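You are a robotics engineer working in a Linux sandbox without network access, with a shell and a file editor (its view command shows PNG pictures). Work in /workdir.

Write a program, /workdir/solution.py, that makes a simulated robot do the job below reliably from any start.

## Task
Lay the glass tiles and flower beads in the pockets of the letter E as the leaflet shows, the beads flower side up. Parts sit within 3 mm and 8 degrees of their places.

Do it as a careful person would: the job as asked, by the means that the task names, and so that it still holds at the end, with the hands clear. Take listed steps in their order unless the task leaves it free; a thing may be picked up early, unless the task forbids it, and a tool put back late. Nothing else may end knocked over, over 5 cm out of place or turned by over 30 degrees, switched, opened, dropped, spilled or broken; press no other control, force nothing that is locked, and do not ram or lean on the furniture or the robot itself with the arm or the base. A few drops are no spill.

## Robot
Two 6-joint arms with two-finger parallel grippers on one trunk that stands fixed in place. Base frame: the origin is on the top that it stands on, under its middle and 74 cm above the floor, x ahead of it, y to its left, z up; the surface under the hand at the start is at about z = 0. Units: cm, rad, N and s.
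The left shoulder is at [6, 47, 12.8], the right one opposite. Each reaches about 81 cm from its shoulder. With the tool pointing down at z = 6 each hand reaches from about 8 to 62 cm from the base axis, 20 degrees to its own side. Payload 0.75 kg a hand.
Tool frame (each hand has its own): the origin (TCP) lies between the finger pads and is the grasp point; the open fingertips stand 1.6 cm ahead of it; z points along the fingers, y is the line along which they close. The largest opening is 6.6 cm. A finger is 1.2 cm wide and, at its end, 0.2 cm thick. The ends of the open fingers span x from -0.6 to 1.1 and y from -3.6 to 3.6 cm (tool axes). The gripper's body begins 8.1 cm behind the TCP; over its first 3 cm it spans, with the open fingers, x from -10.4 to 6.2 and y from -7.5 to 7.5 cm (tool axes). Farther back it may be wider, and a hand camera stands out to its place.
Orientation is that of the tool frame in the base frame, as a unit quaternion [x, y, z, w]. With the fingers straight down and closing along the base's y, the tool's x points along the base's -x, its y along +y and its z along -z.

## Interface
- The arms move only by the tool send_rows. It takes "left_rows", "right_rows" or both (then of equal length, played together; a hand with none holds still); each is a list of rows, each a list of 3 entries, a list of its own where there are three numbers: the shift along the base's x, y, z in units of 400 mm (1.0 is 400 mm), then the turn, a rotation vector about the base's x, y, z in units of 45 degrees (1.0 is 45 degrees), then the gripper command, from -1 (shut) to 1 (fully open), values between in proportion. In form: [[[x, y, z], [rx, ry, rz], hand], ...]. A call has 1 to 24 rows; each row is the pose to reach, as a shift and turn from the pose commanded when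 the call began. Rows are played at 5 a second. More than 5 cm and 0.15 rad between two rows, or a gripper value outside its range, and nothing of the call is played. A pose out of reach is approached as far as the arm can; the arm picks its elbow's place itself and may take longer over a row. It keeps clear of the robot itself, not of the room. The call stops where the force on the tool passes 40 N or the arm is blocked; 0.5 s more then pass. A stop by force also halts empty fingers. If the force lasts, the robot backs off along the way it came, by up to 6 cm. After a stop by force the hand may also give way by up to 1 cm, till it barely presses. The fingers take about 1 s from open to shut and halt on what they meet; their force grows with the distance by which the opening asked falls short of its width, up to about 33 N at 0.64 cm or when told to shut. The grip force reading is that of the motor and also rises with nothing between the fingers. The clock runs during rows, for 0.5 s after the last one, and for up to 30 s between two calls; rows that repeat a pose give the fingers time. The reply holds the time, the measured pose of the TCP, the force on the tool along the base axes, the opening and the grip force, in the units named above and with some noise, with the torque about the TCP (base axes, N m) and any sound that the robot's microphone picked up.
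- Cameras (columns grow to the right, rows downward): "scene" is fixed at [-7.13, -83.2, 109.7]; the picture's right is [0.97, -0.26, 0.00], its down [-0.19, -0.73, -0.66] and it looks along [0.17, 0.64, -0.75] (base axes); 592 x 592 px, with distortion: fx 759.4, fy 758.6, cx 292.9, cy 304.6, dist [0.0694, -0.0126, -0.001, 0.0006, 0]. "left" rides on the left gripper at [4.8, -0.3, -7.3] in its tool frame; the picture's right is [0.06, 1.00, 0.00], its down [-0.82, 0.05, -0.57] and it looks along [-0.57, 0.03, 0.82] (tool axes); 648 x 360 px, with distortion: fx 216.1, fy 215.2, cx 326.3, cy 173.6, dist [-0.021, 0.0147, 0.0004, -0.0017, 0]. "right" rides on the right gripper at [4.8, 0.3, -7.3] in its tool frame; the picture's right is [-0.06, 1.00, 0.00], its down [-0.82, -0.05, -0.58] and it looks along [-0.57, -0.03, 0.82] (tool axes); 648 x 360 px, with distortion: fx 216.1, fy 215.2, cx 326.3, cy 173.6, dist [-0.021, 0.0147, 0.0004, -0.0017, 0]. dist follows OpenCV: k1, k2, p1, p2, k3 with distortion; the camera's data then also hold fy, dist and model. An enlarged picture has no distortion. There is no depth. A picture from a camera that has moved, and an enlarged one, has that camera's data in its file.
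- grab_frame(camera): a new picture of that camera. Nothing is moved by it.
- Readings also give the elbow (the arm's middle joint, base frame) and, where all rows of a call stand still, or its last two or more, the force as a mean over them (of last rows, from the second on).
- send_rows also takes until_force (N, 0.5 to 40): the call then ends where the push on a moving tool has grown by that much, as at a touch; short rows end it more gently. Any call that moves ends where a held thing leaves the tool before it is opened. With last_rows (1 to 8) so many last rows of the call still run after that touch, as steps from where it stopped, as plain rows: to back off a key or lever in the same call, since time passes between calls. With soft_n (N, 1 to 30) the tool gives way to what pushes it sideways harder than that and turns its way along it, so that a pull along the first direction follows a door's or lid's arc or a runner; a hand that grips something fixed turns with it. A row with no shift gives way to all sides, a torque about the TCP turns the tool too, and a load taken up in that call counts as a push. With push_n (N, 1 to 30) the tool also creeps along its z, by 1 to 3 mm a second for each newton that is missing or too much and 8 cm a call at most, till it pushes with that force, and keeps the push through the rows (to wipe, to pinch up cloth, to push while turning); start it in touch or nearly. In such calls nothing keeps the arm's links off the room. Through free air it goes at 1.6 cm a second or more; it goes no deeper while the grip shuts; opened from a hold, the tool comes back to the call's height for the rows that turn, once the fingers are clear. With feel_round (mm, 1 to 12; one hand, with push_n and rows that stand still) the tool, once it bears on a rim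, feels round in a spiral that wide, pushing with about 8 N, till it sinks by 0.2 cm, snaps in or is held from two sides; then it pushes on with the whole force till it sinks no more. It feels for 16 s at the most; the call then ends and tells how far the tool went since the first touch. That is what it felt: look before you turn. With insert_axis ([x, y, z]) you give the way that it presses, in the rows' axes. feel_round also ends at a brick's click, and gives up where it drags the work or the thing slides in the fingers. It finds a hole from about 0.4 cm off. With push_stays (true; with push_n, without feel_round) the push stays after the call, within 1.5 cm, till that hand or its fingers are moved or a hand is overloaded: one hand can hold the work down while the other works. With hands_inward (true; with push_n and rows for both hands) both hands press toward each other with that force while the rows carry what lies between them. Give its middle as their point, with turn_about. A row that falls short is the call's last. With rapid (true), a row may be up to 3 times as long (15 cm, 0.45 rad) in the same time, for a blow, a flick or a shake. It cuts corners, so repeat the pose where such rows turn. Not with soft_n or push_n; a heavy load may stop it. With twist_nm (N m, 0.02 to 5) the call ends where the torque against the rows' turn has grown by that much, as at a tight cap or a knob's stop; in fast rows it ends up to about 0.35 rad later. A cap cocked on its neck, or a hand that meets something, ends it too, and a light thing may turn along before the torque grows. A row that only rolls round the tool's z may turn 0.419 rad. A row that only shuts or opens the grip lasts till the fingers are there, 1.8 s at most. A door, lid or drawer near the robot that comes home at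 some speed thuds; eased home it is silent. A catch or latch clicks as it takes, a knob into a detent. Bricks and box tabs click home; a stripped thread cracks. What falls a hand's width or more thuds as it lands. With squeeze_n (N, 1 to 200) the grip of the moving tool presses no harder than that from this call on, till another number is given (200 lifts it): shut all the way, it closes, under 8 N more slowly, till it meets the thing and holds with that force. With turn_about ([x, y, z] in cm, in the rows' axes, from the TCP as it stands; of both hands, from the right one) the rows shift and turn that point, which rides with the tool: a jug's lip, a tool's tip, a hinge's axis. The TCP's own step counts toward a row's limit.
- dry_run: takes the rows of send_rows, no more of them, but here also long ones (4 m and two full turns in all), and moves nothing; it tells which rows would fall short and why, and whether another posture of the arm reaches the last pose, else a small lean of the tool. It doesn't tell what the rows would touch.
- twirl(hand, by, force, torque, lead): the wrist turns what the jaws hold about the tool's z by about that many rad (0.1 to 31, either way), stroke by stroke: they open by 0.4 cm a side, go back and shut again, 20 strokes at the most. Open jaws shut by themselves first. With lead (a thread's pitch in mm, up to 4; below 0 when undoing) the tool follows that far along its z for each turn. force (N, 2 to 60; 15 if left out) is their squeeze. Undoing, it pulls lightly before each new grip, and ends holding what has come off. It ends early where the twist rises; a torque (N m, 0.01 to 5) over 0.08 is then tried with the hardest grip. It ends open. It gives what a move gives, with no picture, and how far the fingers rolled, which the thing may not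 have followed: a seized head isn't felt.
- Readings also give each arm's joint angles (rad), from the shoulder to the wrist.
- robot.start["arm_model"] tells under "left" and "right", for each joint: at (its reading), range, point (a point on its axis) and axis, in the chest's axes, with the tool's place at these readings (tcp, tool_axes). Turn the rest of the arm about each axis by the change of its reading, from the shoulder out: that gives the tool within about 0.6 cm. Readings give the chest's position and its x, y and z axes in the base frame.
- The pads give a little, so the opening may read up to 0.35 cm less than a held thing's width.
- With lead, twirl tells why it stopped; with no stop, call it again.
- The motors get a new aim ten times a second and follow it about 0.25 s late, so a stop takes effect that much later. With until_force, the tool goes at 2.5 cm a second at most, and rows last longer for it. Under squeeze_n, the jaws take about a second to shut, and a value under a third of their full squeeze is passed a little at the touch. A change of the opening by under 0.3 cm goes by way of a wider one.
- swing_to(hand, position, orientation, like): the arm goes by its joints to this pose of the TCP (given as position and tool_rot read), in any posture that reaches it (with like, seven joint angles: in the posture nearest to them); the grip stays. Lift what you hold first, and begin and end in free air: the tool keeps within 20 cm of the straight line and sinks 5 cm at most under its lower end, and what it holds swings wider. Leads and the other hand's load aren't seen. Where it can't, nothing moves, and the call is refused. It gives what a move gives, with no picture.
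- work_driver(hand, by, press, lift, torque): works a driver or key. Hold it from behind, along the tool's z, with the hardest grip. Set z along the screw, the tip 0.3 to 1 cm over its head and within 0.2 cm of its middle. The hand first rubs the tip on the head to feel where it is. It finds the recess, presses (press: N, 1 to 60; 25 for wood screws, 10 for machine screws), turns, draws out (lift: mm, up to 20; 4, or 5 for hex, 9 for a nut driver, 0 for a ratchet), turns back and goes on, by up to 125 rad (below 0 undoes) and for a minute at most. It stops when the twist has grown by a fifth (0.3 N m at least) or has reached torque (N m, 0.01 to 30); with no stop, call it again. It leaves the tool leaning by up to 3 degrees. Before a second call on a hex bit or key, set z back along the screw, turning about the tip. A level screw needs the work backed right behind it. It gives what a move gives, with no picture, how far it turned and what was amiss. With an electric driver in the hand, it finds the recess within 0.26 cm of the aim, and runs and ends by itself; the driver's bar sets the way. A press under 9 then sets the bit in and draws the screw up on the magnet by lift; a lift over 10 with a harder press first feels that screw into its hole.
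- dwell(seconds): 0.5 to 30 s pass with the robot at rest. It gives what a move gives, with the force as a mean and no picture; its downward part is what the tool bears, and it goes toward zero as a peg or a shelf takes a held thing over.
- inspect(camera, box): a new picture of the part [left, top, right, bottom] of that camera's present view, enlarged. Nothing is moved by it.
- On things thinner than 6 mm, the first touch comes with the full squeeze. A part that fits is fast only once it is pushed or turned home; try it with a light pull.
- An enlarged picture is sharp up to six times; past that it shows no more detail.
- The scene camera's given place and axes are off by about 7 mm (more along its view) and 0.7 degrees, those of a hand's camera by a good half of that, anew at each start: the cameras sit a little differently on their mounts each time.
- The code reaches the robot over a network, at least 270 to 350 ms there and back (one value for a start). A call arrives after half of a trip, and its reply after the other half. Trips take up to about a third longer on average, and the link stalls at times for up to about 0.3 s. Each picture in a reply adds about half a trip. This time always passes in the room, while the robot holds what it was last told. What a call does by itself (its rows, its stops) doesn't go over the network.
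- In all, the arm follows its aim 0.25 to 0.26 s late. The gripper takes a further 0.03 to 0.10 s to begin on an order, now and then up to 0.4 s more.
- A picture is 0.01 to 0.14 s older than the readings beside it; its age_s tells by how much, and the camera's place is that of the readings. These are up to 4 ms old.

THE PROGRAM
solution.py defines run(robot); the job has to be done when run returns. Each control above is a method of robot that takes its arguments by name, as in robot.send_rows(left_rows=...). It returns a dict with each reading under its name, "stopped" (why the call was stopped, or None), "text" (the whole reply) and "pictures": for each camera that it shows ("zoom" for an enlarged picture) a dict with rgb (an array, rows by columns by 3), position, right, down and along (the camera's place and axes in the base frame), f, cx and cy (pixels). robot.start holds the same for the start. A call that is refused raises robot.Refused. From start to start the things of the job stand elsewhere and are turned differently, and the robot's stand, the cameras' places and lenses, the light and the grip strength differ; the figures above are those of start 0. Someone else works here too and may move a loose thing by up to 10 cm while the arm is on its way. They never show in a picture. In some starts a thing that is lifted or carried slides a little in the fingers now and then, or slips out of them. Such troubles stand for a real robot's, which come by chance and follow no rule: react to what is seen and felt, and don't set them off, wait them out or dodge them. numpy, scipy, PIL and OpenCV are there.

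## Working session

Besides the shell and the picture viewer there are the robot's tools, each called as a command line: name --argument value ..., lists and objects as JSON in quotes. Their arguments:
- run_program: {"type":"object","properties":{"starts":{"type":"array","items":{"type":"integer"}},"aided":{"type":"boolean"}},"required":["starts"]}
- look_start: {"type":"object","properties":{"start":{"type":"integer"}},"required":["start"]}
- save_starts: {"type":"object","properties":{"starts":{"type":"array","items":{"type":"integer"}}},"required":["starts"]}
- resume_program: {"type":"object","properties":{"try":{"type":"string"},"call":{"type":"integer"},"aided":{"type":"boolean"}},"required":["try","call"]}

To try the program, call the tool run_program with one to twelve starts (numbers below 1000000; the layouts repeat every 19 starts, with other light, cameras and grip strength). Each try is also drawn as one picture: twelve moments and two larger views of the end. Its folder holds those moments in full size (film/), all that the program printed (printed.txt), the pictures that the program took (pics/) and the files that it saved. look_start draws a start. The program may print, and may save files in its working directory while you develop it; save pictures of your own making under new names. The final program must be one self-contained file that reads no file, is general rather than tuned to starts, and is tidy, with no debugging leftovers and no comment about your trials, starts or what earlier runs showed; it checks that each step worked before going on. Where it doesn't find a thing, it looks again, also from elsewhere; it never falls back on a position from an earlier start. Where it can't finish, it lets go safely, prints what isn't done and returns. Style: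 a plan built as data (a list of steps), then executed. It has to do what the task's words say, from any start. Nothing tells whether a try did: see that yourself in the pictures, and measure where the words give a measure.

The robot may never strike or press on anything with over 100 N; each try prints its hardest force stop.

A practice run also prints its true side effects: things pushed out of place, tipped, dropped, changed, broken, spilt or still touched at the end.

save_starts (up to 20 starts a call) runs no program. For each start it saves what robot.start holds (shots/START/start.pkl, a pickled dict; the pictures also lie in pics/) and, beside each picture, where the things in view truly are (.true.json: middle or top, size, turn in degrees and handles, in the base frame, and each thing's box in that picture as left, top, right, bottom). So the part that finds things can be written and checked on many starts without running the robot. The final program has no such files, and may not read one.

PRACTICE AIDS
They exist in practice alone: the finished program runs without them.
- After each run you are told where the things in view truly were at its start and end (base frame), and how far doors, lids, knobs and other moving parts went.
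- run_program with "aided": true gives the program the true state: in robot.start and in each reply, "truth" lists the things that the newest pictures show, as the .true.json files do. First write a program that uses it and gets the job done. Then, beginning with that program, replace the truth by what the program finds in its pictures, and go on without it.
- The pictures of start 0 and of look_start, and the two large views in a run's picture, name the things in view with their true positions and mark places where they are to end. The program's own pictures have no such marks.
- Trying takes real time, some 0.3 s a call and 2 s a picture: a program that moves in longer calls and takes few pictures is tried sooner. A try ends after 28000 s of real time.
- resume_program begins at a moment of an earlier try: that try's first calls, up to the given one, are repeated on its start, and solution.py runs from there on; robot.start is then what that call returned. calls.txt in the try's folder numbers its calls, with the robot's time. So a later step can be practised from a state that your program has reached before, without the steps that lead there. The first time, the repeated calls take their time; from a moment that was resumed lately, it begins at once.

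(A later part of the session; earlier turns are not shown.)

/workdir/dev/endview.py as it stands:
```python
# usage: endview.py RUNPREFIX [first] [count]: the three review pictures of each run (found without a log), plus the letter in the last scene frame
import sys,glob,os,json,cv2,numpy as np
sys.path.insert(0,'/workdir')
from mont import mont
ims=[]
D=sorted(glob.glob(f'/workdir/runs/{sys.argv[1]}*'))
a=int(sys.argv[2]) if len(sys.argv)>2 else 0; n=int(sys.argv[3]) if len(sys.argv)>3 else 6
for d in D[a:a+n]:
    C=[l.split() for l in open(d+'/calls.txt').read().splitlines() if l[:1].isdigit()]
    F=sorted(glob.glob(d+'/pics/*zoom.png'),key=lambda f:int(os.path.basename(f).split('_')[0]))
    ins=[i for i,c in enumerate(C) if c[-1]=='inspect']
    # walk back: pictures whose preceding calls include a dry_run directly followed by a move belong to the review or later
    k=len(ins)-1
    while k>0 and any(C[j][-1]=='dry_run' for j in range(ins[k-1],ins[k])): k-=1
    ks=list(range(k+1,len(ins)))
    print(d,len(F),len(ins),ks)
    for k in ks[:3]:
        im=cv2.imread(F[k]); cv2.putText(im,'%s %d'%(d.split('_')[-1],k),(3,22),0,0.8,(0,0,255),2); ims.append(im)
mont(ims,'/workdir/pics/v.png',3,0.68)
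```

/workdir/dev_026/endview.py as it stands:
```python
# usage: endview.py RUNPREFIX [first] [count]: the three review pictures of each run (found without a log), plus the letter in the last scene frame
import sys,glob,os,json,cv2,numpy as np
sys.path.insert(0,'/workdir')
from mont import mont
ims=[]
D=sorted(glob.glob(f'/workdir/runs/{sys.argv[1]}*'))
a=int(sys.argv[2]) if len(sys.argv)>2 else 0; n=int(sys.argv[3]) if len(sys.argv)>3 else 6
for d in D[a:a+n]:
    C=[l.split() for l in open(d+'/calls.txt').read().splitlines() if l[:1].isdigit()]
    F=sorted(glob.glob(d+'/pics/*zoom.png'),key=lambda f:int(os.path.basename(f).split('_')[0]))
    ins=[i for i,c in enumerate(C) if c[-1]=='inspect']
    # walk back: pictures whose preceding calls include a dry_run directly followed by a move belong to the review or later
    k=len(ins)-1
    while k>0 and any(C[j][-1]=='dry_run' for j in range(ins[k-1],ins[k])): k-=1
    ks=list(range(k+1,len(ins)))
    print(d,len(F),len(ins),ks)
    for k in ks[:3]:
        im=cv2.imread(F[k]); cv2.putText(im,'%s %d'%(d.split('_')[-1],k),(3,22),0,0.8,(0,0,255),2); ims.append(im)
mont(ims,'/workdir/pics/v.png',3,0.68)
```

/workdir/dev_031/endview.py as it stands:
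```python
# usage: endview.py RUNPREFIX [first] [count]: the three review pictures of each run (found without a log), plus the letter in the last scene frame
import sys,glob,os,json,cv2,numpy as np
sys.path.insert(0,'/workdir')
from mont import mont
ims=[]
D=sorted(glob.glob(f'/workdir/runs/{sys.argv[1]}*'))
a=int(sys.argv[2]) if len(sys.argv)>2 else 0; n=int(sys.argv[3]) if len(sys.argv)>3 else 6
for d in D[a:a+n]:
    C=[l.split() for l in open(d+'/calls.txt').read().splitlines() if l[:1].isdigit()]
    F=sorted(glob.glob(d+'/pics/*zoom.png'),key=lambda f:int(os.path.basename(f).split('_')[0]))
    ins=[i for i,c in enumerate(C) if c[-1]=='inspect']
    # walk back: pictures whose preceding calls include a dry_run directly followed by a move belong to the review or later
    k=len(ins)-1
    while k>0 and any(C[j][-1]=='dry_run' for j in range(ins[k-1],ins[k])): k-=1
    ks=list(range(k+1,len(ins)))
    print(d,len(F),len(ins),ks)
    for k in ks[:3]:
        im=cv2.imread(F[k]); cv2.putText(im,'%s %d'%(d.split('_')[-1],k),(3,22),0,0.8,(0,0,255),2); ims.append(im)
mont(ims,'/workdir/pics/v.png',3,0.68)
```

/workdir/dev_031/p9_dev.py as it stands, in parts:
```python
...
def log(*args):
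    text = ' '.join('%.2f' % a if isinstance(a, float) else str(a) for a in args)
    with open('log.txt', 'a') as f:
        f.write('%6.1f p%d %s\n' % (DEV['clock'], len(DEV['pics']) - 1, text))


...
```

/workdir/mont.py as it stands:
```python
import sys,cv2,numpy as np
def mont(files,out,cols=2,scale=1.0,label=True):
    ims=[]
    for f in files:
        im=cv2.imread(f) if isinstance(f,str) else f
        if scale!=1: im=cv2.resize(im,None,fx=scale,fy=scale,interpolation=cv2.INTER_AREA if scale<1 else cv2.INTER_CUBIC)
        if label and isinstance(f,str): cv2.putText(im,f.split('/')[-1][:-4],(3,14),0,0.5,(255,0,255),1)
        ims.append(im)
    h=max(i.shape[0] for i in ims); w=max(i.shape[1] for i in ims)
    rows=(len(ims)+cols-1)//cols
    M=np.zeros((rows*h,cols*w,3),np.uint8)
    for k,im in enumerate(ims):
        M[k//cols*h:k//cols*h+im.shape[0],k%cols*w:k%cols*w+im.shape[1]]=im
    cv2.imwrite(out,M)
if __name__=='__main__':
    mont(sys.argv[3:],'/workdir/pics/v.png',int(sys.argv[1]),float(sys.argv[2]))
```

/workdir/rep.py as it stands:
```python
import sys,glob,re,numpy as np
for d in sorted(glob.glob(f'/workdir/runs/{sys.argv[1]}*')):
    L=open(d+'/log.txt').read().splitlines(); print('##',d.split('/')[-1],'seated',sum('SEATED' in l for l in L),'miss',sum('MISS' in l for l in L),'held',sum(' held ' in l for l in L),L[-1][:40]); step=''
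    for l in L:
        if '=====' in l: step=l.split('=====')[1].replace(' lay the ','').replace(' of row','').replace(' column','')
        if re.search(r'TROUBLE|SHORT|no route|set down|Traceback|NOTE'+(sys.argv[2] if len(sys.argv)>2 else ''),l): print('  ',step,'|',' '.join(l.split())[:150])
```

run_program --starts '[100007,100016,100018,100005,100015,100011,99998,100000,100001,100002,100003,100004]'

```text
start 100007: the program ran to its end; ended at 727 s after 588 calls; force stops 0; side effects: none; picture: runs/037_start100007/film.png
truly, at the start (base frame, cm): pocketed ee letter middle [34.0, 11.2, 1.3], turned 96.0 degrees; glass tile middle [25.5, 24.6, 1.0], turned -178.0 degrees; glass tile middle [47.4, 24.7, 0.6], turned -11.0 degrees; glass tile middle [28.1, 37.4, 1.0], turned -13.0 degrees; flower bead middle [37.0, 24.4, 1.0], turned 137.0 degrees; glass tile middle [40.0, 46.2, 0.6], turned -179.0 degrees; glass tile middle [47.1, 41.4, 0.6], turned -3.0 degrees; flower bead middle [34.2, 35.2, 1.0], turned -150.0 degrees; glass tile middle [31.1, 48.3, 0.6], turned -101.0 degrees; glass tile middle [34.6, -21.4, 0.6], turned -68.0 degrees; flower bead middle [45.8, -18.8, 0.6], turned 93.0 degrees; glass tile middle [46.6, 0.4, 0.6], turned -44.0 degrees; glass tile middle [32.6, 0.8, 0.6], turned -87.0 degrees; glass tile middle [57.1, -12.9, 0.6], turned -108.0 degrees; glass tile middle [17.3, 13.9, 0.6], turned 143.0 degrees; glass tile middle [40.3, -13.4, 1.0], turned 167.0 degrees
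truly, at the end (base frame, cm): pocketed ee letter middle [33.9, 11.1, 1.3], turned 96.0 degrees; glass tile middle [25.4, 5.7, 2.7], turned -174.0 degrees; glass tile middle [37.3, 6.9, 2.7], turned 6.0 degrees; glass tile middle [24.9, 11.7, 2.7], turned -85.0 degrees; flower bead middle [42.5, 16.4, 2.7], turned 95.0 degrees; glass tile middle [34.0, 9.6, 2.7], turned 96.0 degrees; glass tile middle [31.5, 6.2, 2.7], turned 6.0 degrees; flower bead middle [33.4, 15.6, 2.7], turned 140.0 degrees; glass tile middle [28.4, 5.9, 2.7], turned -84.0 degrees; glass tile middle [33.7, 12.5, 2.7], turned -84.0 degrees; flower bead middle [34.3, 6.6, 2.7], turned 50.0 degrees; glass tile middle [25.1, 8.6, 2.7], turned 6.0 degrees; glass tile middle [40.3, 7.3, 2.7], turned 6.0 degrees; glass tile middle [42.8, 13.4, 2.7], turned -85.0 degrees; glass tile middle [43.0, 10.5, 2.7], turned 96.0 degrees; glass tile middle [43.3, 7.5, 2.7], turned 95.0 degrees

start 100016: the program ran to its end; ended at 818 s after 613 calls; force stops 0; side effects: none; picture: runs/037_start100016/film.png
truly, at the start (base frame, cm): pocketed ee letter middle [34.9, 6.2, 1.3], turned 92.0 degrees; glass tile middle [49.9, 27.9, 0.6], turned -94.0 degrees; glass tile middle [7.4, 11.8, 0.6], turned 34.0 degrees; glass tile middle [5.3, 30.1, 0.6], turned -34.0 degrees; flower bead middle [40.0, 40.0, 0.6], turned 62.0 degrees; glass tile middle [11.7, 19.4, 0.6], turned -35.0 degrees; glass tile middle [18.7, 10.9, 0.6], turned 106.0 degrees; flower bead middle [41.6, 24.4, 0.6], turned 133.0 degrees; glass tile middle [43.0, -7.3, 0.6], turned -26.0 degrees; glass tile middle [6.0, -14.5, 0.6], turned -180.0 degrees; flower bead middle [9.1, -25.4, 0.6], turned -110.0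 degrees; glass tile middle [41.3, -25.3, 0.6], turned 72.0 degrees; glass tile middle [32.6, -34.5, 0.6], turned 47.0 degrees; glass tile middle [43.9, -12.6, 0.6], turned -72.0 degrees; glass tile middle [17.6, 2.8, 0.6], turned 50.0 degrees; glass tile middle [35.8, -23.3, 1.0], turned -179.0 degrees
truly, at the end (base frame, cm): pocketed ee letter middle [35.2, 6.1, 1.3], turned 91.0 degrees; glass tile middle [44.1, 7.8, 2.7], turned -88.0 degrees; glass tile middle [44.2, 4.9, 2.7], turned 1.0 degrees; glass tile middle [35.2, 7.6, 2.7], turned 2.0 degrees; flower bead middle [44.1, 10.8, 2.7], turned 1.0 degrees; glass tile middle [41.3, 1.7, 2.7], turned 1.0 degrees; glass tile middle [26.2, 4.5, 2.7], turned 91.0 degrees; flower bead middle [35.1, 10.6, 2.7], turned 46.0 degrees; glass tile middle [35.2, 4.5, 2.7], turned 2.0 degrees; glass tile middle [26.1, 7.4, 2.7], turned -178.0 degrees; flower bead middle [35.3, 1.5, 2.7], turned -179.0 degrees; glass tile middle [32.3, 1.5, 2.7], turned 91.0 degrees; glass tile middle [29.2, 1.4, 2.7], turned 1.0 degrees; glass tile middle [44.3, 1.9, 2.7], turned 0.0 degrees; glass tile middle [38.3, 1.7, 2.7], turned 1.0 degrees; glass tile middle [26.3, 1.3, 2.7], turned -88.0 degrees

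start 100018: the program ran to its end; ended at 786 s after 594 calls; force stops 0; side effects: none; picture: runs/037_start100018/film.png
truly, at the start (base frame, cm): pocketed ee letter middle [40.6, 0.4, 1.3], turned -81.0 degrees; glass tile middle [23.3, -1.8, 0.6], turned -124.0 degrees; glass tile middle [9.3, 8.6, 0.6], turned 140.0 degrees; flower bead middle [17.7, -1.6, 0.6], turned 78.0 degrees; glass tile middle [30.3, 36.0, 0.6], turned 47.0 degrees; glass tile middle [19.6, 21.7, 0.6], turned -19.0 degrees; flower bead middle [47.5, 27.1, 0.6], turned 114.0 degrees; glass tile middle [15.9, 31.3, 0.6], turned -146.0 degrees; glass tile middle [43.6, -36.7, 0.6], turned 75.0 degrees; flower bead middle [32.0, -12.9, 1.0], turned 147.0 degrees; glass tile middle [46.5, -19.6, 0.6], turned 1.0 degrees; glass tile middle [36.9, -13.4, 1.0], turned -9.0 degrees; glass tile middle [18.6, -17.6, 0.6], turned 115.0 degrees; glass tile middle [16.0, -30.4, 0.6], turned -77.0 degrees; glass tile middle [11.0, -26.2, 0.6], turned -42.0 degrees; flower bead middle [31.4, -31.0, 0.6], turned -95.0 degrees
truly, at the end (base frame, cm): pocketed ee letter middle [41.5, 0.9, 1.3], turned -81.0 degrees; glass tile middle [49.6, 6.8, 2.7], turned -171.0 degrees; glass tile middle [50.1, 3.9, 2.7], turned -171.0 degrees; glass tile middle [50.7, 0.8, 2.7], turned 99.0 degrees; flower bead middle [51.1, -2.2, 2.7], turned 55.0 degrees; glass tile middle [46.6, 6.4, 2.7], turned 99.0 degrees; glass tile middle [43.7, 5.8, 2.7], turned -81.0 degrees; flower bead middle [40.8, 5.3, 2.7], turned 145.0 degrees; glass tile middle [34.9, 4.4, 2.7], turned -81.0 degrees; glass tile middle [41.8, -0.6, 2.7], turned 99.0 degrees; flower bead middle [42.2, -3.5, 2.7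], turned -162.0 degrees; glass tile middle [37.8, 4.8, 2.7], turned 9.0 degrees; glass tile middle [41.3, 2.4, 2.7], turned 9.0 degrees; glass tile middle [31.9, 3.9, 2.7], turned 9.0 degrees; glass tile middle [32.3, 0.9, 2.7], turned -171.0 degrees; glass tile middle [32.9, -2.0, 2.7], turned 9.0 degrees

start 100005: the program ran to its end; ended at 747 s after 591 calls; force stops 0; side effects: none; picture: runs/037_start100005/film.png
truly, at the start (base frame, cm): pocketed ee letter middle [33.0, 11.2, 1.3], turned -85.0 degrees; glass tile middle [32.5, 33.7, 1.0], turned 175.0 degrees; glass tile middle [21.2, 42.6, 0.6], turned 101.0 degrees; glass tile middle [35.1, 23.2, 1.0], turned -128.0 degrees; flower bead middle [32.2, 44.0, 0.6], turned 21.0 degrees; glass tile middle [20.3, 26.4, 1.0], turned -164.0 degrees; glass tile middle [14.3, 30.9, 0.6], turned -35.0 degrees; flower bead middle [43.0, 34.2, 0.6], turned -21.0 degrees; glass tile middle [43.6, 43.3, 0.6], turned 85.0 degrees; glass tile middle [26.1, -26.4, 0.6], turned -83.0 degrees; flower bead middle [45.3, -23.0, 0.6], turned 111.0 degrees; glass tile middle [42.7, -10.0, 0.6], turned -170.0 degrees; glass tile middle [32.8, -4.7, 1.0], turned -151.0 degrees; glass tile middle [6.1, -19.2, 0.6], turned -108.0 degrees; glass tile middle [10.1, -8.7, 0.6], turned -78.0 degrees; glass tile middle [26.3, -21.2, 0.6], turned 1.0 degrees
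truly, at the end (base frame, cm): pocketed ee letter middle [33.8, 11.1, 1.3], turned -84.0 degrees; glass tile middle [42.8, 10.5, 2.7], turned 95.0 degrees; glass tile middle [36.4, 15.8, 2.7], turned 6.0 degrees; glass tile middle [42.2, 16.4, 2.7], turned -174.0 degrees; flower bead middle [43.2, 7.4, 2.7], turned -40.0 degrees; glass tile middle [27.3, 15.0, 2.7], turned -84.0 degrees; glass tile middle [42.6, 13.5, 2.7], turned -85.0 degrees; flower bead middle [33.3, 15.6, 2.7], turned 95.0 degrees; glass tile middle [39.4, 16.1, 2.7], turned 6.0 degrees; glass tile middle [24.4, 14.6, 2.7], turned 5.0 degrees; flower bead middle [34.3, 6.5, 2.7], turned -175.0 degrees; glass tile middle [24.7, 11.8, 2.7], turned -84.0 degrees; glass tile middle [33.5, 12.6, 2.7], turned -174.0 degrees; glass tile middle [33.9, 9.5, 2.7], turned -84.0 degrees; glass tile middle [30.3, 15.2, 2.7], turned -84.0 degrees; glass tile middle [25.0, 8.6, 2.7], turned 6.0 degrees

start 100015: the program ran to its end; ended at 642 s after 532 calls; force stops 0; side effects: none; picture: runs/037_start100015/film.png
truly, at the start (base frame, cm): pocketed ee letter middle [38.2, 11.2, 1.3], turned -90.0 degrees; glass tile middle [35.4, 49.2, 0.6], turned 130.0 degrees; glass tile middle [39.3, -4.5, 1.0], turned 64.0 degrees; flower bead middle [26.4, 27.4, 1.0], turned 66.0 degrees; glass tile middle [18.6, 40.2, 0.6], turned 106.0 degrees; glass tile middle [42.7, 36.5, 1.0], turned -5.0 degrees; flower bead middle [18.6, 29.9, 0.6], turned -31.0 degrees; glass tile middle [52.0, 1.1, 0.6], turned 113.0 degrees; glass tile middle [17.7, -6.1, 0.6], turned -151.0 degrees; flower bead middle [12.4, -9.9, 0.6], turned -7.0 degrees; glass tile middle [12.3, 12.5, 0.6], turned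 -21.0 degrees; glass tile middle [28.1, -5.3, 1.0], turned 60.0 degrees; glass tile middle [25.5, -25.3, 0.6], turned 22.0 degrees; glass tile middle [33.7, -3.1, 1.0], turned -83.0 degrees; glass tile middle [35.1, -23.5, 0.6], turned -56.0 degrees; flower bead middle [49.7, -19.0, 0.6], turned 143.0 degrees
truly, at the end (base frame, cm): pocketed ee letter middle [38.0, 11.8, 1.3], turned -89.0 degrees; glass tile middle [28.9, 16.3, 2.7], turned 91.0 degrees; glass tile middle [28.9, 13.3, 2.7], turned 1.0 degrees; glass tile middle [46.9, 10.5, 2.7], turned 91.0 degrees; flower bead middle [46.9, 7.5, 2.7], turned 1.0 degrees; glass tile middle [31.9, 16.2, 2.7], turned 91.0 degrees; glass tile middle [46.9, 13.5, 2.7], turned -90.0 degrees; flower bead middle [37.8, 16.4, 2.7], turned 46.0 degrees; glass tile middle [44.0, 16.4, 2.7], turned -179.0 degrees; glass tile middle [46.8, 16.4, 2.7], turned -89.0 degrees; flower bead middle [38.1, 7.3, 2.7], turned 1.0 degrees; glass tile middle [34.9, 16.3, 2.7], turned 0.0 degrees; glass tile middle [38.0, 13.3, 2.7], turned 1.0 degrees; glass tile middle [29.0, 10.2, 2.7], turned 91.0 degrees; glass tile middle [40.9, 16.3, 2.7], turned 1.0 degrees; glass tile middle [38.0, 10.3, 2.7], turned -179.0 degrees

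start 100011: the program ran to its end; ended at 719 s after 556 calls; force stops 0; side effects: none; picture: runs/037_start100011/film.png
truly, at the start (base frame, cm): pocketed ee letter middle [30.0, -10.0, 1.3], turned -90.0 degrees; glass tile middle [25.3, 17.4, 1.0], turned 90.0 degrees; glass tile middle [42.9, -0.1, 0.6], turned 164.0 degrees; glass tile middle [11.7, 20.4, 0.6], turned -136.0 degrees; flower bead middle [11.2, -2.3, 0.6], turned -159.0 degrees; glass tile middle [11.4, -8.5, 0.6], turned -179.0 degrees; glass tile middle [44.1, 24.5, 0.6], turned -37.0 degrees; flower bead middle [32.0, 3.0, 1.0], turned -141.0 degrees; glass tile middle [43.0, 5.5, 0.6], turned 52.0 degrees; glass tile middle [13.2, -15.9, 0.6], turned -173.0 degrees; flower bead middle [34.5, -26.2, 1.0], turned -171.0 degrees; glass tile middle [27.6, -43.9, 0.6], turned 162.0 degrees; glass tile middle [44.3, -17.8, 0.6], turned -100.0 degrees; glass tile middle [13.3, -27.0, 0.6], turned 36.0 degrees; glass tile middle [8.2, -35.9, 0.6], turned 150.0 degrees; glass tile middle [24.8, -19.2, 0.6], turned 2.0 degrees
truly, at the end (base frame, cm): pocketed ee letter middle [30.2, -9.2, 1.3], turned -90.0 degrees; glass tile middle [21.3, -10.7, 2.7], turned 90.0 degrees; glass tile middle [39.2, -7.8, 2.7], turned 180.0 degrees; glass tile middle [21.3, -4.7, 2.7], turned -180.0 degrees; flower bead middle [21.3, -13.7, 2.7], turned -135.0 degrees; glass tile middle [36.3, -4.7, 2.7], turned 90.0 degrees; glass tile middle [33.2, -4.6, 2.7], turned -91.0 degrees; flower bead middle [30.3, -13.7, 2.7], turned -90.0 degrees; glass tile middle [24.3, -4.6, 2.7], turned 180.0 degrees; glass tile middle [39.2, -10.8, 2.7], turned 180.0 degrees; flower bead middle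 [30.2, -4.8, 2.7], turned 135.0 degrees; glass tile middle [21.2, -7.6, 2.7], turned -90.0 degrees; glass tile middle [30.3, -7.6, 2.7], turned -90.0 degrees; glass tile middle [39.3, -4.7, 2.7], turned 90.0 degrees; glass tile middle [27.2, -4.7, 2.7], turned 90.0 degrees; glass tile middle [30.2, -10.7, 2.7], turned 0.0 degrees

start 99998: the program ran to its end; ended at 733 s after 541 calls; force stops 0; side effects: none; picture: runs/037_start99998/film.png
truly, at the start (base frame, cm): pocketed ee letter middle [30.4, -3.8, 1.3], turned -86.0 degrees; glass tile middle [30.0, 19.0, 1.0], turned -179.0 degrees; glass tile middle [43.5, 15.8, 0.6], turned -171.0 degrees; glass tile middle [42.7, 21.0, 0.6], turned 161.0 degrees; flower bead middle [5.6, 17.0, 0.6], turned 39.0 degrees; glass tile middle [8.0, 6.5, 0.6], turned 102.0 degrees; glass tile middle [49.6, 25.5, 0.6], turned 119.0 degrees; flower bead middle [18.5, 29.9, 0.6], turned -85.0 degrees; glass tile middle [43.4, 6.6, 0.6], turned 129.0 degrees; glass tile middle [46.3, -28.0, 0.6], turned 85.0 degrees; flower bead middle [12.2, -21.6, 0.6], turned 153.0 degrees; glass tile middle [13.2, 3.6, 0.6], turned 52.0 degrees; glass tile middle [45.5, -20.5, 0.6], turned 158.0 degrees; glass tile middle [25.7, 8.5, 1.0], turned 2.0 degrees; glass tile middle [14.6, -7.1, 0.6], turned 78.0 degrees; glass tile middle [20.4, -19.4, 1.0], turned -169.0 degrees
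truly, at the end (base frame, cm): pocketed ee letter middle [30.4, -4.1, 1.3], turned -87.0 degrees; glass tile middle [39.1, 0.8, 2.7], turned -177.0 degrees; glass tile middle [33.1, 0.6, 2.7], turned -177.0 degrees; glass tile middle [21.2, 0.1, 2.7], turned -177.0 degrees; flower bead middle [21.6, -8.9, 2.7], turned 48.0 degrees; glass tile middle [24.2, 0.1, 2.7], turned 3.0 degrees; glass tile middle [39.3, -2.1, 2.7], turned 93.0 degrees; flower bead middle [30.1, 0.5, 2.7], turned -42.0 degrees; glass tile middle [36.2, 0.7, 2.7], turned -87.0 degrees; glass tile middle [30.5, -5.5, 2.7], turned 93.0 degrees; flower bead middle [30.7, -8.6, 2.7], turned -177.0 degrees; glass tile middle [21.4, -3.0, 2.7], turned 93.0 degrees; glass tile middle [30.3, -2.6, 2.7], turned 92.0 degrees; glass tile middle [21.5, -5.9, 2.7], turned 3.0 degrees; glass tile middle [27.3, 0.4, 2.7], turned 93.0 degrees; glass tile middle [39.5, -5.2, 2.7], turned -177.0 degrees

start 100000: the program ran to its end; ended at 664 s after 520 calls; force stops 0; side effects: none; picture: runs/037_start100000/film.png
truly, at the start (base frame, cm): pocketed ee letter middle [37.6, 8.7, 1.3], turned 91.0 degrees; glass tile middle [32.4, 46.9, 0.6], turned 52.0 degrees; glass tile middle [50.2, 29.2, 0.6], turned 23.0 degrees; glass tile middle [12.7, 34.9, 0.6], turned -74.0 degrees; flower bead middle [7.4, 25.9, 0.6], turned -66.0 degrees; glass tile middle [52.1, 42.8, 0.6], turned -57.0 degrees; glass tile middle [12.5, 15.7, 0.6], turned 109.0 degrees; flower bead middle [48.3, 38.1, 0.6], turned 93.0 degrees; glass tile middle [49.0, 19.9, 0.6], turned -161.0 degrees; glass tile middle [9.8, -11.2, 0.6], turned 103.0 degrees; flower bead middle [22.3, -24.3, 0.6], turned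 -74.0 degrees; glass tile middle [13.2, 5.2, 0.6], turned -30.0 degrees; glass tile middle [8.1, -0.5, 0.6], turned -65.0 degrees; glass tile middle [32.9, -10.0, 1.0], turned 115.0 degrees; glass tile middle [21.7, 8.7, 0.6], turned 129.0 degrees; glass tile middle [54.2, -10.3, 0.6], turned 85.0 degrees
truly, at the end (base frame, cm): pocketed ee letter middle [37.7, 9.3, 1.3], turned 92.0 degrees; glass tile middle [37.6, 10.8, 2.7], turned 2.0 degrees; glass tile middle [46.8, 8.2, 2.7], turned 92.0 degrees; glass tile middle [46.9, 5.1, 2.7], turned -178.0 degrees; flower bead middle [46.5, 14.3, 2.7], turned -88.0 degrees; glass tile middle [43.9, 5.1, 2.7], turned -178.0 degrees; glass tile middle [34.9, 4.7, 2.7], turned 93.0 degrees; flower bead middle [37.5, 13.8, 2.7], turned 93.0 degrees; glass tile middle [37.8, 7.8, 2.7], turned -177.0 degrees; glass tile middle [46.7, 11.1, 2.7], turned -177.0 degrees; flower bead middle [37.9, 4.7, 2.7], turned -129.0 degrees; glass tile middle [40.8, 5.0, 2.7], turned -88.0 degrees; glass tile middle [31.9, 4.6, 2.7], turned -88.0 degrees; glass tile middle [28.9, 4.4, 2.7], turned -178.0 degrees; glass tile middle [28.8, 7.4, 2.7], turned 93.0 degrees; glass tile middle [28.7, 10.4, 2.7], turned 93.0 degrees

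start 100001: the program ran to its end; ended at 729 s after 586 calls; force stops 0; side effects: none; picture: runs/037_start100001/film.png
truly, at the start (base frame, cm): pocketed ee letter middle [30.7, -1.6, 1.3], turned -93.0 degrees; glass tile middle [15.7, 8.4, 0.6], turned 178.0 degrees; glass tile middle [23.8, 37.2, 0.6], turned 87.0 degrees; glass tile middle [39.7, 16.0, 0.6], turned 177.0 degrees; flower bead middle [23.8, 15.0, 1.0], turned 142.0 degrees; glass tile middle [33.1, 36.2, 0.6], turned -65.0 degrees; glass tile middle [19.3, 26.9, 1.0], turned 122.0 degrees; flower bead middle [38.3, 23.9, 0.6], turned 169.0 degrees; glass tile middle [32.5, 16.7, 1.0], turned -47.0 degrees; glass tile middle [30.5, -15.7, 1.0], turned -20.0 degrees; flower bead middle [15.3, -36.9, 0.6], turned -178.0 degrees; glass tile middle [32.7, -37.1, 0.6], turned 66.0 degrees; glass tile middle [11.1, -30.2, 0.6], turned 146.0 degrees; glass tile middle [15.2, 0.4, 0.6], turned -57.0 degrees; glass tile middle [42.1, -30.6, 0.6], turned -96.0 degrees; glass tile middle [4.9, -13.3, 0.6], turned 143.0 degrees
truly, at the end (base frame, cm): pocketed ee letter middle [31.2, -1.7, 1.3], turned -93.0 degrees; glass tile middle [22.1, -2.7, 2.7], turned 177.0 degrees; glass tile middle [34.4, 2.7, 2.7], turned -3.0 degrees; glass tile middle [40.4, 2.4, 2.7], turned 177.0 degrees; flower bead middle [22.0, -5.6, 2.7], turned 132.0 degrees; glass tile middle [37.4, 2.5, 2.7], turned -3.0 degrees; glass tile middle [22.3, 0.3, 2.7], turned 87.0 degrees; flower bead middle [31.4, 2.8, 2.7], turned 177.0 degrees; glass tile middle [31.3, -0.3, 2.7], turned -93.0 degrees; glass tile middle [31.1, -3.3, 2.7], turned -3.0 degrees; flower bead middle [30.9, -6.2,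 2.7], turned -139.0 degrees; glass tile middle [28.4, 2.9, 2.7], turned 177.0 degrees; glass tile middle [25.4, 3.1, 2.7], turned -93.0 degrees; glass tile middle [22.5, 3.4, 2.7], turned -93.0 degrees; glass tile middle [40.3, -0.7, 2.7], turned -3.0 degrees; glass tile middle [40.2, -3.7, 2.7], turned 177.0 degrees

start 100002: the program ran to its end; ended at 811 s after 602 calls; force stops 0; side effects: none; picture: runs/037_start100002/film.png
truly, at the start (base frame, cm): pocketed ee letter middle [26.8, -0.2, 1.3], turned -88.0 degrees; glass tile middle [36.9, 11.9, 0.6], turned 97.0 degrees; glass tile middle [7.5, 30.1, 0.6], turned 149.0 degrees; glass tile middle [5.5, 7.4, 0.6], turned -5.0 degrees; flower bead middle [21.5, 36.7, 0.6], turned -137.0 degrees; glass tile middle [28.2, 21.3, 1.0], turned -29.0 degrees; glass tile middle [11.6, -1.3, 0.6], turned -151.0 degrees; flower bead middle [23.4, 16.1, 1.0], turned 79.0 degrees; glass tile middle [31.6, 35.4, 0.6], turned 172.0 degrees; glass tile middle [5.3, -28.4, 0.6], turned 33.0 degrees; flower bead middle [38.0, -22.7, 0.6], turned -123.0 degrees; glass tile middle [24.3, -34.7, 0.6], turned 160.0 degrees; glass tile middle [34.9, -13.2, 0.6], turned 44.0 degrees; glass tile middle [6.0, -23.6, 0.6], turned 144.0 degrees; glass tile middle [24.5, -15.8, 1.0], turned 152.0 degrees; glass tile middle [7.2, -33.2, 0.6], turned 69.0 degrees
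truly, at the end (base frame, cm): pocketed ee letter middle [26.8, -0.3, 1.3], turned -87.0 degrees; glass tile middle [35.6, 4.6, 2.7], turned 93.0 degrees; glass tile middle [29.6, 4.3, 2.7], turned -177.0 degrees; glass tile middle [17.9, -2.3, 2.7], turned -88.0 degrees; flower bead middle [18.0, -5.2, 2.7], turned -177.0 degrees; glass tile middle [32.6, 4.5, 2.7], turned 3.0 degrees; glass tile middle [35.7, 1.6, 2.7], turned -177.0 degrees; flower bead middle [26.6, 4.1, 2.7], turned 138.0 degrees; glass tile middle [26.7, 1.2, 2.7], turned 93.0 degrees; glass tile middle [35.9, -1.4, 2.7], turned 3.0 degrees; flower bead middle [27.0, -4.9, 2.7], turned -133.0 degrees; glass tile middle [17.8, 0.8, 2.7], turned -177.0 degrees; glass tile middle [20.6, 3.9, 2.7], turned -87.0 degrees; glass tile middle [26.9, -1.9, 2.7], turned -177.0 degrees; glass tile middle [23.6, 4.0, 2.7], turned -177.0 degrees; glass tile middle [17.6, 3.8, 2.7], turned 2.0 degrees

start 100003: the program ran to its end; ended at 728 s after 534 calls; force stops 0; side effects: none; picture: runs/037_start100003/film.png
truly, at the start (base frame, cm): pocketed ee letter middle [24.6, -10.4, 1.3], turned -90.0 degrees; glass tile middle [9.3, -4.6, 0.6], turned 37.0 degrees; glass tile middle [33.0, 8.4, 1.0], turned 145.0 degrees; glass tile middle [22.0, 26.1, 0.6], turned -146.0 degrees; flower bead middle [36.8, 14.5, 1.0], turned -112.0 degrees; glass tile middle [40.4, 4.1, 0.6], turned 106.0 degrees; glass tile middle [29.0, 25.0, 0.6], turned -87.0 degrees; flower bead middle [14.6, 1.8, 0.6], turned -57.0 degrees; glass tile middle [13.5, 17.2, 0.6], turned 94.0 degrees; glass tile middle [15.2, -36.0, 0.6], turned -39.0 degrees; flower bead middle [40.6, -38.0, 0.6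], turned 172.0 degrees; glass tile middle [6.6, -10.4, 0.6], turned -43.0 degrees; glass tile middle [48.1, -32.8, 0.6], turned 49.0 degrees; glass tile middle [22.6, -44.9, 0.6], turned 34.0 degrees; glass tile middle [5.2, -17.5, 0.6], turned -120.0 degrees; glass tile middle [27.4, -28.8, 1.0], turned 153.0 degrees
truly, at the end (base frame, cm): pocketed ee letter middle [24.9, -10.4, 1.3], turned -90.0 degrees; glass tile middle [33.9, -6.0, 2.7], turned 90.0 degrees; glass tile middle [21.9, -5.8, 2.7], turned 90.0 degrees; glass tile middle [15.9, -5.8, 2.7], turned 180.0 degrees; flower bead middle [15.9, -14.8, 2.7], turned -136.0 degrees; glass tile middle [24.9, -9.0, 2.7], turned 0.0 degrees; glass tile middle [15.8, -8.8, 2.7], turned 180.0 degrees; flower bead middle [24.8, -5.9, 2.7], turned -136.0 degrees; glass tile middle [18.9, -5.8, 2.7], turned 180.0 degrees; glass tile middle [24.9, -11.9, 2.7], turned 0.0 degrees; flower bead middle [24.9, -14.9, 2.7], turned -90.0 degrees; glass tile middle [27.9, -6.0, 2.7], turned 0.0 degrees; glass tile middle [30.9, -6.0, 2.7], turned 90.0 degrees; glass tile middle [33.9, -11.9, 2.7], turned 90.0 degrees; glass tile middle [33.9, -9.0, 2.7], turned -90.0 degrees; glass tile middle [16.0, -11.8, 2.7], turned 180.0 degrees

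start 100004: the program ran to its end; ended at 678 s after 520 calls; force stops 0; side effects: none; picture: runs/037_start100004/film.png
truly, at the start (base frame, cm): pocketed ee letter middle [36.6, 6.4, 1.3], turned -91.0 degrees; glass tile middle [40.1, 18.0, 1.0], turned 159.0 degrees; glass tile middle [48.5, 20.3, 0.6], turned -47.0 degrees; glass tile middle [49.6, 25.2, 0.6], turned -50.0 degrees; flower bead middle [19.3, 32.1, 0.6], turned -28.0 degrees; glass tile middle [15.5, 19.4, 0.6], turned 67.0 degrees; glass tile middle [21.2, 9.2, 0.6], turned 25.0 degrees; flower bead middle [36.3, 39.4, 0.6], turned -53.0 degrees; glass tile middle [38.9, 29.3, 1.0], turned -106.0 degrees; glass tile middle [21.8, -19.8, 0.6], turned -25.0 degrees; flower bead middle [19.8, 2.0, 0.6], turned 146.0 degrees; glass tile middle [43.7, -3.4, 0.6], turned -84.0 degrees; glass tile middle [28.4, -29.1, 0.6], turned 97.0 degrees; glass tile middle [10.2, -10.3, 0.6], turned -45.0 degrees; glass tile middle [22.6, -29.2, 0.6], turned -24.0 degrees; glass tile middle [26.7, -8.1, 1.0], turned -111.0 degrees
truly, at the end (base frame, cm): pocketed ee letter middle [37.7, 6.4, 1.3], turned -90.0 degrees; glass tile middle [46.7, 4.9, 2.7], turned -180.0 degrees; glass tile middle [40.6, 11.0, 2.7], turned 0.0 degrees; glass tile middle [46.6, 11.0, 2.7], turned 91.0 degrees; flower bead middle [46.6, 2.0, 2.7], turned -134.0 degrees; glass tile middle [31.7, 10.9, 2.7], turned -180.0 degrees; glass tile middle [34.6, 10.9, 2.7], turned 0.0 degrees; flower bead middle [37.6, 2.0, 2.7], turned -135.0 degrees; glass tile middle [43.6, 10.9, 2.7], turned -90.0 degrees; glass tile middle [28.6, 10.9, 2.7], turned 90.0 degrees; flower bead middle [37.6, 10.9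, 2.7], turned -135.0 degrees; glass tile middle [46.7, 8.0, 2.7], turned -90.0 degrees; glass tile middle [37.7, 7.8, 2.7], turned -179.0 degrees; glass tile middle [28.7, 4.8, 2.7], turned 1.0 degrees; glass tile middle [28.6, 7.8, 2.7], turned 0.0 degrees; glass tile middle [37.8, 5.0, 2.7], turned -90.0 degrees
```

```bash
cd /workdir && python3 rep.py 037 | grep -v "no route\|NOTE search\|unconfirmed" | cut -c1-170 | head -90; cat > dev/t_gm.py <<'EOF'
import glob,re,sys,numpy as np
np.set_printoptions(precision=1,suppress=True,linewidth=200)
num=lambda s:[float(x) for x in re.findall(r'-?\d+\.?\d*(?:e-?\d+)?',s)]
G=np.array([num(l.split('gripmove')[1]) for d in glob.glob('/workdir/runs/%s*'%sys.argv[1]) for l in open(d+'/log.txt') if 'gripmove' in l])
for name,k in (('shut',G[:,0]==0),('open',G[:,0]>0)):
  for a in range(10,70,10):
    m=k&(G[:,1]>=a)&(G[:,1]<a+10)
    if m.sum(): print(name,a,m.sum(),'dz',np.percentile(G[m,4],[0,5,50,95,100]),'xy',np.percentile(np.hypot(G[m,2],G[m,3]),[50,95,100]))
EOF
python3 dev/t_gm.py 037; python3 dev/endview.py 037 0 6; cp pics/v.png pics/v1.png;  python3 dev/endview.py 037 6 6
```

```text
## 037_start100000 seated 32 miss 86 held 16  664.3 p185 cpu 47.06
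   yellow tile 1, 2 | 257.2 p65 TROUBLE the part is not where it was
## 037_start100001 seated 33 miss 86 held 25  728.9 p206 cpu 53.56
   yellow tile 7, 2 | 369.8 p98 NOTE second descent
   white tile 6, 1 | 619.6 p184 NOTE poor hold
   white tile 6, 1 | 619.6 p184 set down [13. -6. 0.] [41.64 1.4 0.08 0.11 -0.21] 0.00
   white tile 6, 1 | 656.6 p189 NOTE second descent
## 037_start100002 seated 37 miss 90 held 25  810.8 p216 cpu 55.21
   green tile 1, 3 | 126.5 p23 TROUBLE the part is not where it was
## 037_start100003 seated 34 miss 75 held 19  728.0 p184 cpu 50.56
    calibrate the left hand | 17.4 p3 TROUBLE the letter had been moved
   blue bead 4, 1 | 430.1 p106 TROUBLE the part is not where it was
## 037_start100004 seated 32 miss 86 held 19  678.3 p185 cpu 45.96
## 037_start100005 seated 32 miss 98 held 16  746.6 p209 cpu 50.48
   green tile 1, 1 | 90.0 p14 TROUBLE the part is not where it was
## 037_start100007 seated 33 miss 78 held 18  727.0 p200 cpu 52.89
   green tile 7, 3 | 289.5 p74 set down [10. 6. 0.] [53.09 1.5 0.79 0.2 0.37] 0.00
## 037_start100011 seated 37 miss 82 held 16  719.2 p189 cpu 51.51
   yellow tile 5, 1 | 334.1 p90 pick right yellow [ 7.66 -36.01 -0.09] [11.68 1.4 0.66 -0.35 -0.56] 5.48 3.70 NOTE offset
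## 037_start100015 seated 36 miss 80 held 19  641.8 p187 cpu 47.21
   green tile 1, 1 | 85.3 p15 NOTE second descent
## 037_start100016 seated 34 miss 102 held 17  818.2 p217 cpu 53.56
   green tile 1, 3 | 118.0 p23 TROUBLE the part is not where it was
## 037_start100018 seated 34 miss 97 held 20  786.2 p211 cpu 51.87
   green tile 1, 3 | 137.6 p29 NOTE poor hold
   green tile 1, 3 | 137.6 p29 set down [13. 3. 0.] [44.55 -1.43 1.27 -1.57 0.75] 0.24
   green tile 1, 3 | 144.5 p31 NOTE poor hold
## 037_start99998 seated 33 miss 84 held 16  732.3 p186 cpu 48.57
shut 10 17 dz [-1.  -0.9 -0.1  0.3  0.3] xy [0.5 1.1 1.3]
shut 20 38 dz [-1.  -0.7  0.   0.2  0.5] xy [0.4 0.9 1.1]
shut 30 52 dz [-1.  -0.8 -0.2  0.7  0.9] xy [0.4 1.1 1.4]
shut 40 56 dz [-0.7 -0.6  0.1  0.9  1.6] xy [0.6 1.3 1.9]
shut 50 25 dz [-1.5 -1.3  0.1  2.7  7.1] xy [0.6 2.5 3.7]
shut 60 7 dz [-0.1 -0.   1.1  3.6  4.1] xy [0.6 1.1 1.1]
open 30 8 dz [-0.5 -0.4 -0.   0.2  0.2] xy [0.4 1.3 1.4]
open 40 65 dz [-3.  -0.9  0.   0.8  3.4] xy [0.7 2.7 3.4]
open 50 100 dz [-2.9 -1.4 -0.1  1.6  6. ] xy [0.8 3.8 6.8]
open 60 22 dz [-1.6 -1.4  0.3  3.1  3.6] xy [1.2 3.  5.7]
/workdir/runs/037_start100000 186 186 [182, 183, 184, 185]
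/workdir/runs/037_start100001 207 207 [200, 201, 202, 203, 204, 205, 206]
/workdir/runs/037_start100002 217 217 [212, 213, 214, 215, 216]
/workdir/runs/037_start100003 185 185 [180, 181, 182, 183, 184]
/workdir/runs/037_start100004 186 186 [182, 183, 184, 185]
/workdir/runs/037_start100005 210 210 [203, 204, 205, 206, 207, 208, 209]
/workdir/runs/037_start100007 201 201 [197, 198, 199, 200]
/workdir/runs/037_start100011 190 190 [185, 186, 187, 188, 189]
/workdir/runs/037_start100015 188 188 [183, 184, 185, 186, 187]
/workdir/runs/037_start100016 218 218 [214, 215, 216, 217]
/workdir/runs/037_start100018 212 212 [203, 204, 205, 206, 207, 208, 209, 210, 211]
/workdir/runs/037_start99998 187 187 [179, 180, 181, 182, 183, 184, 185, 186]
```

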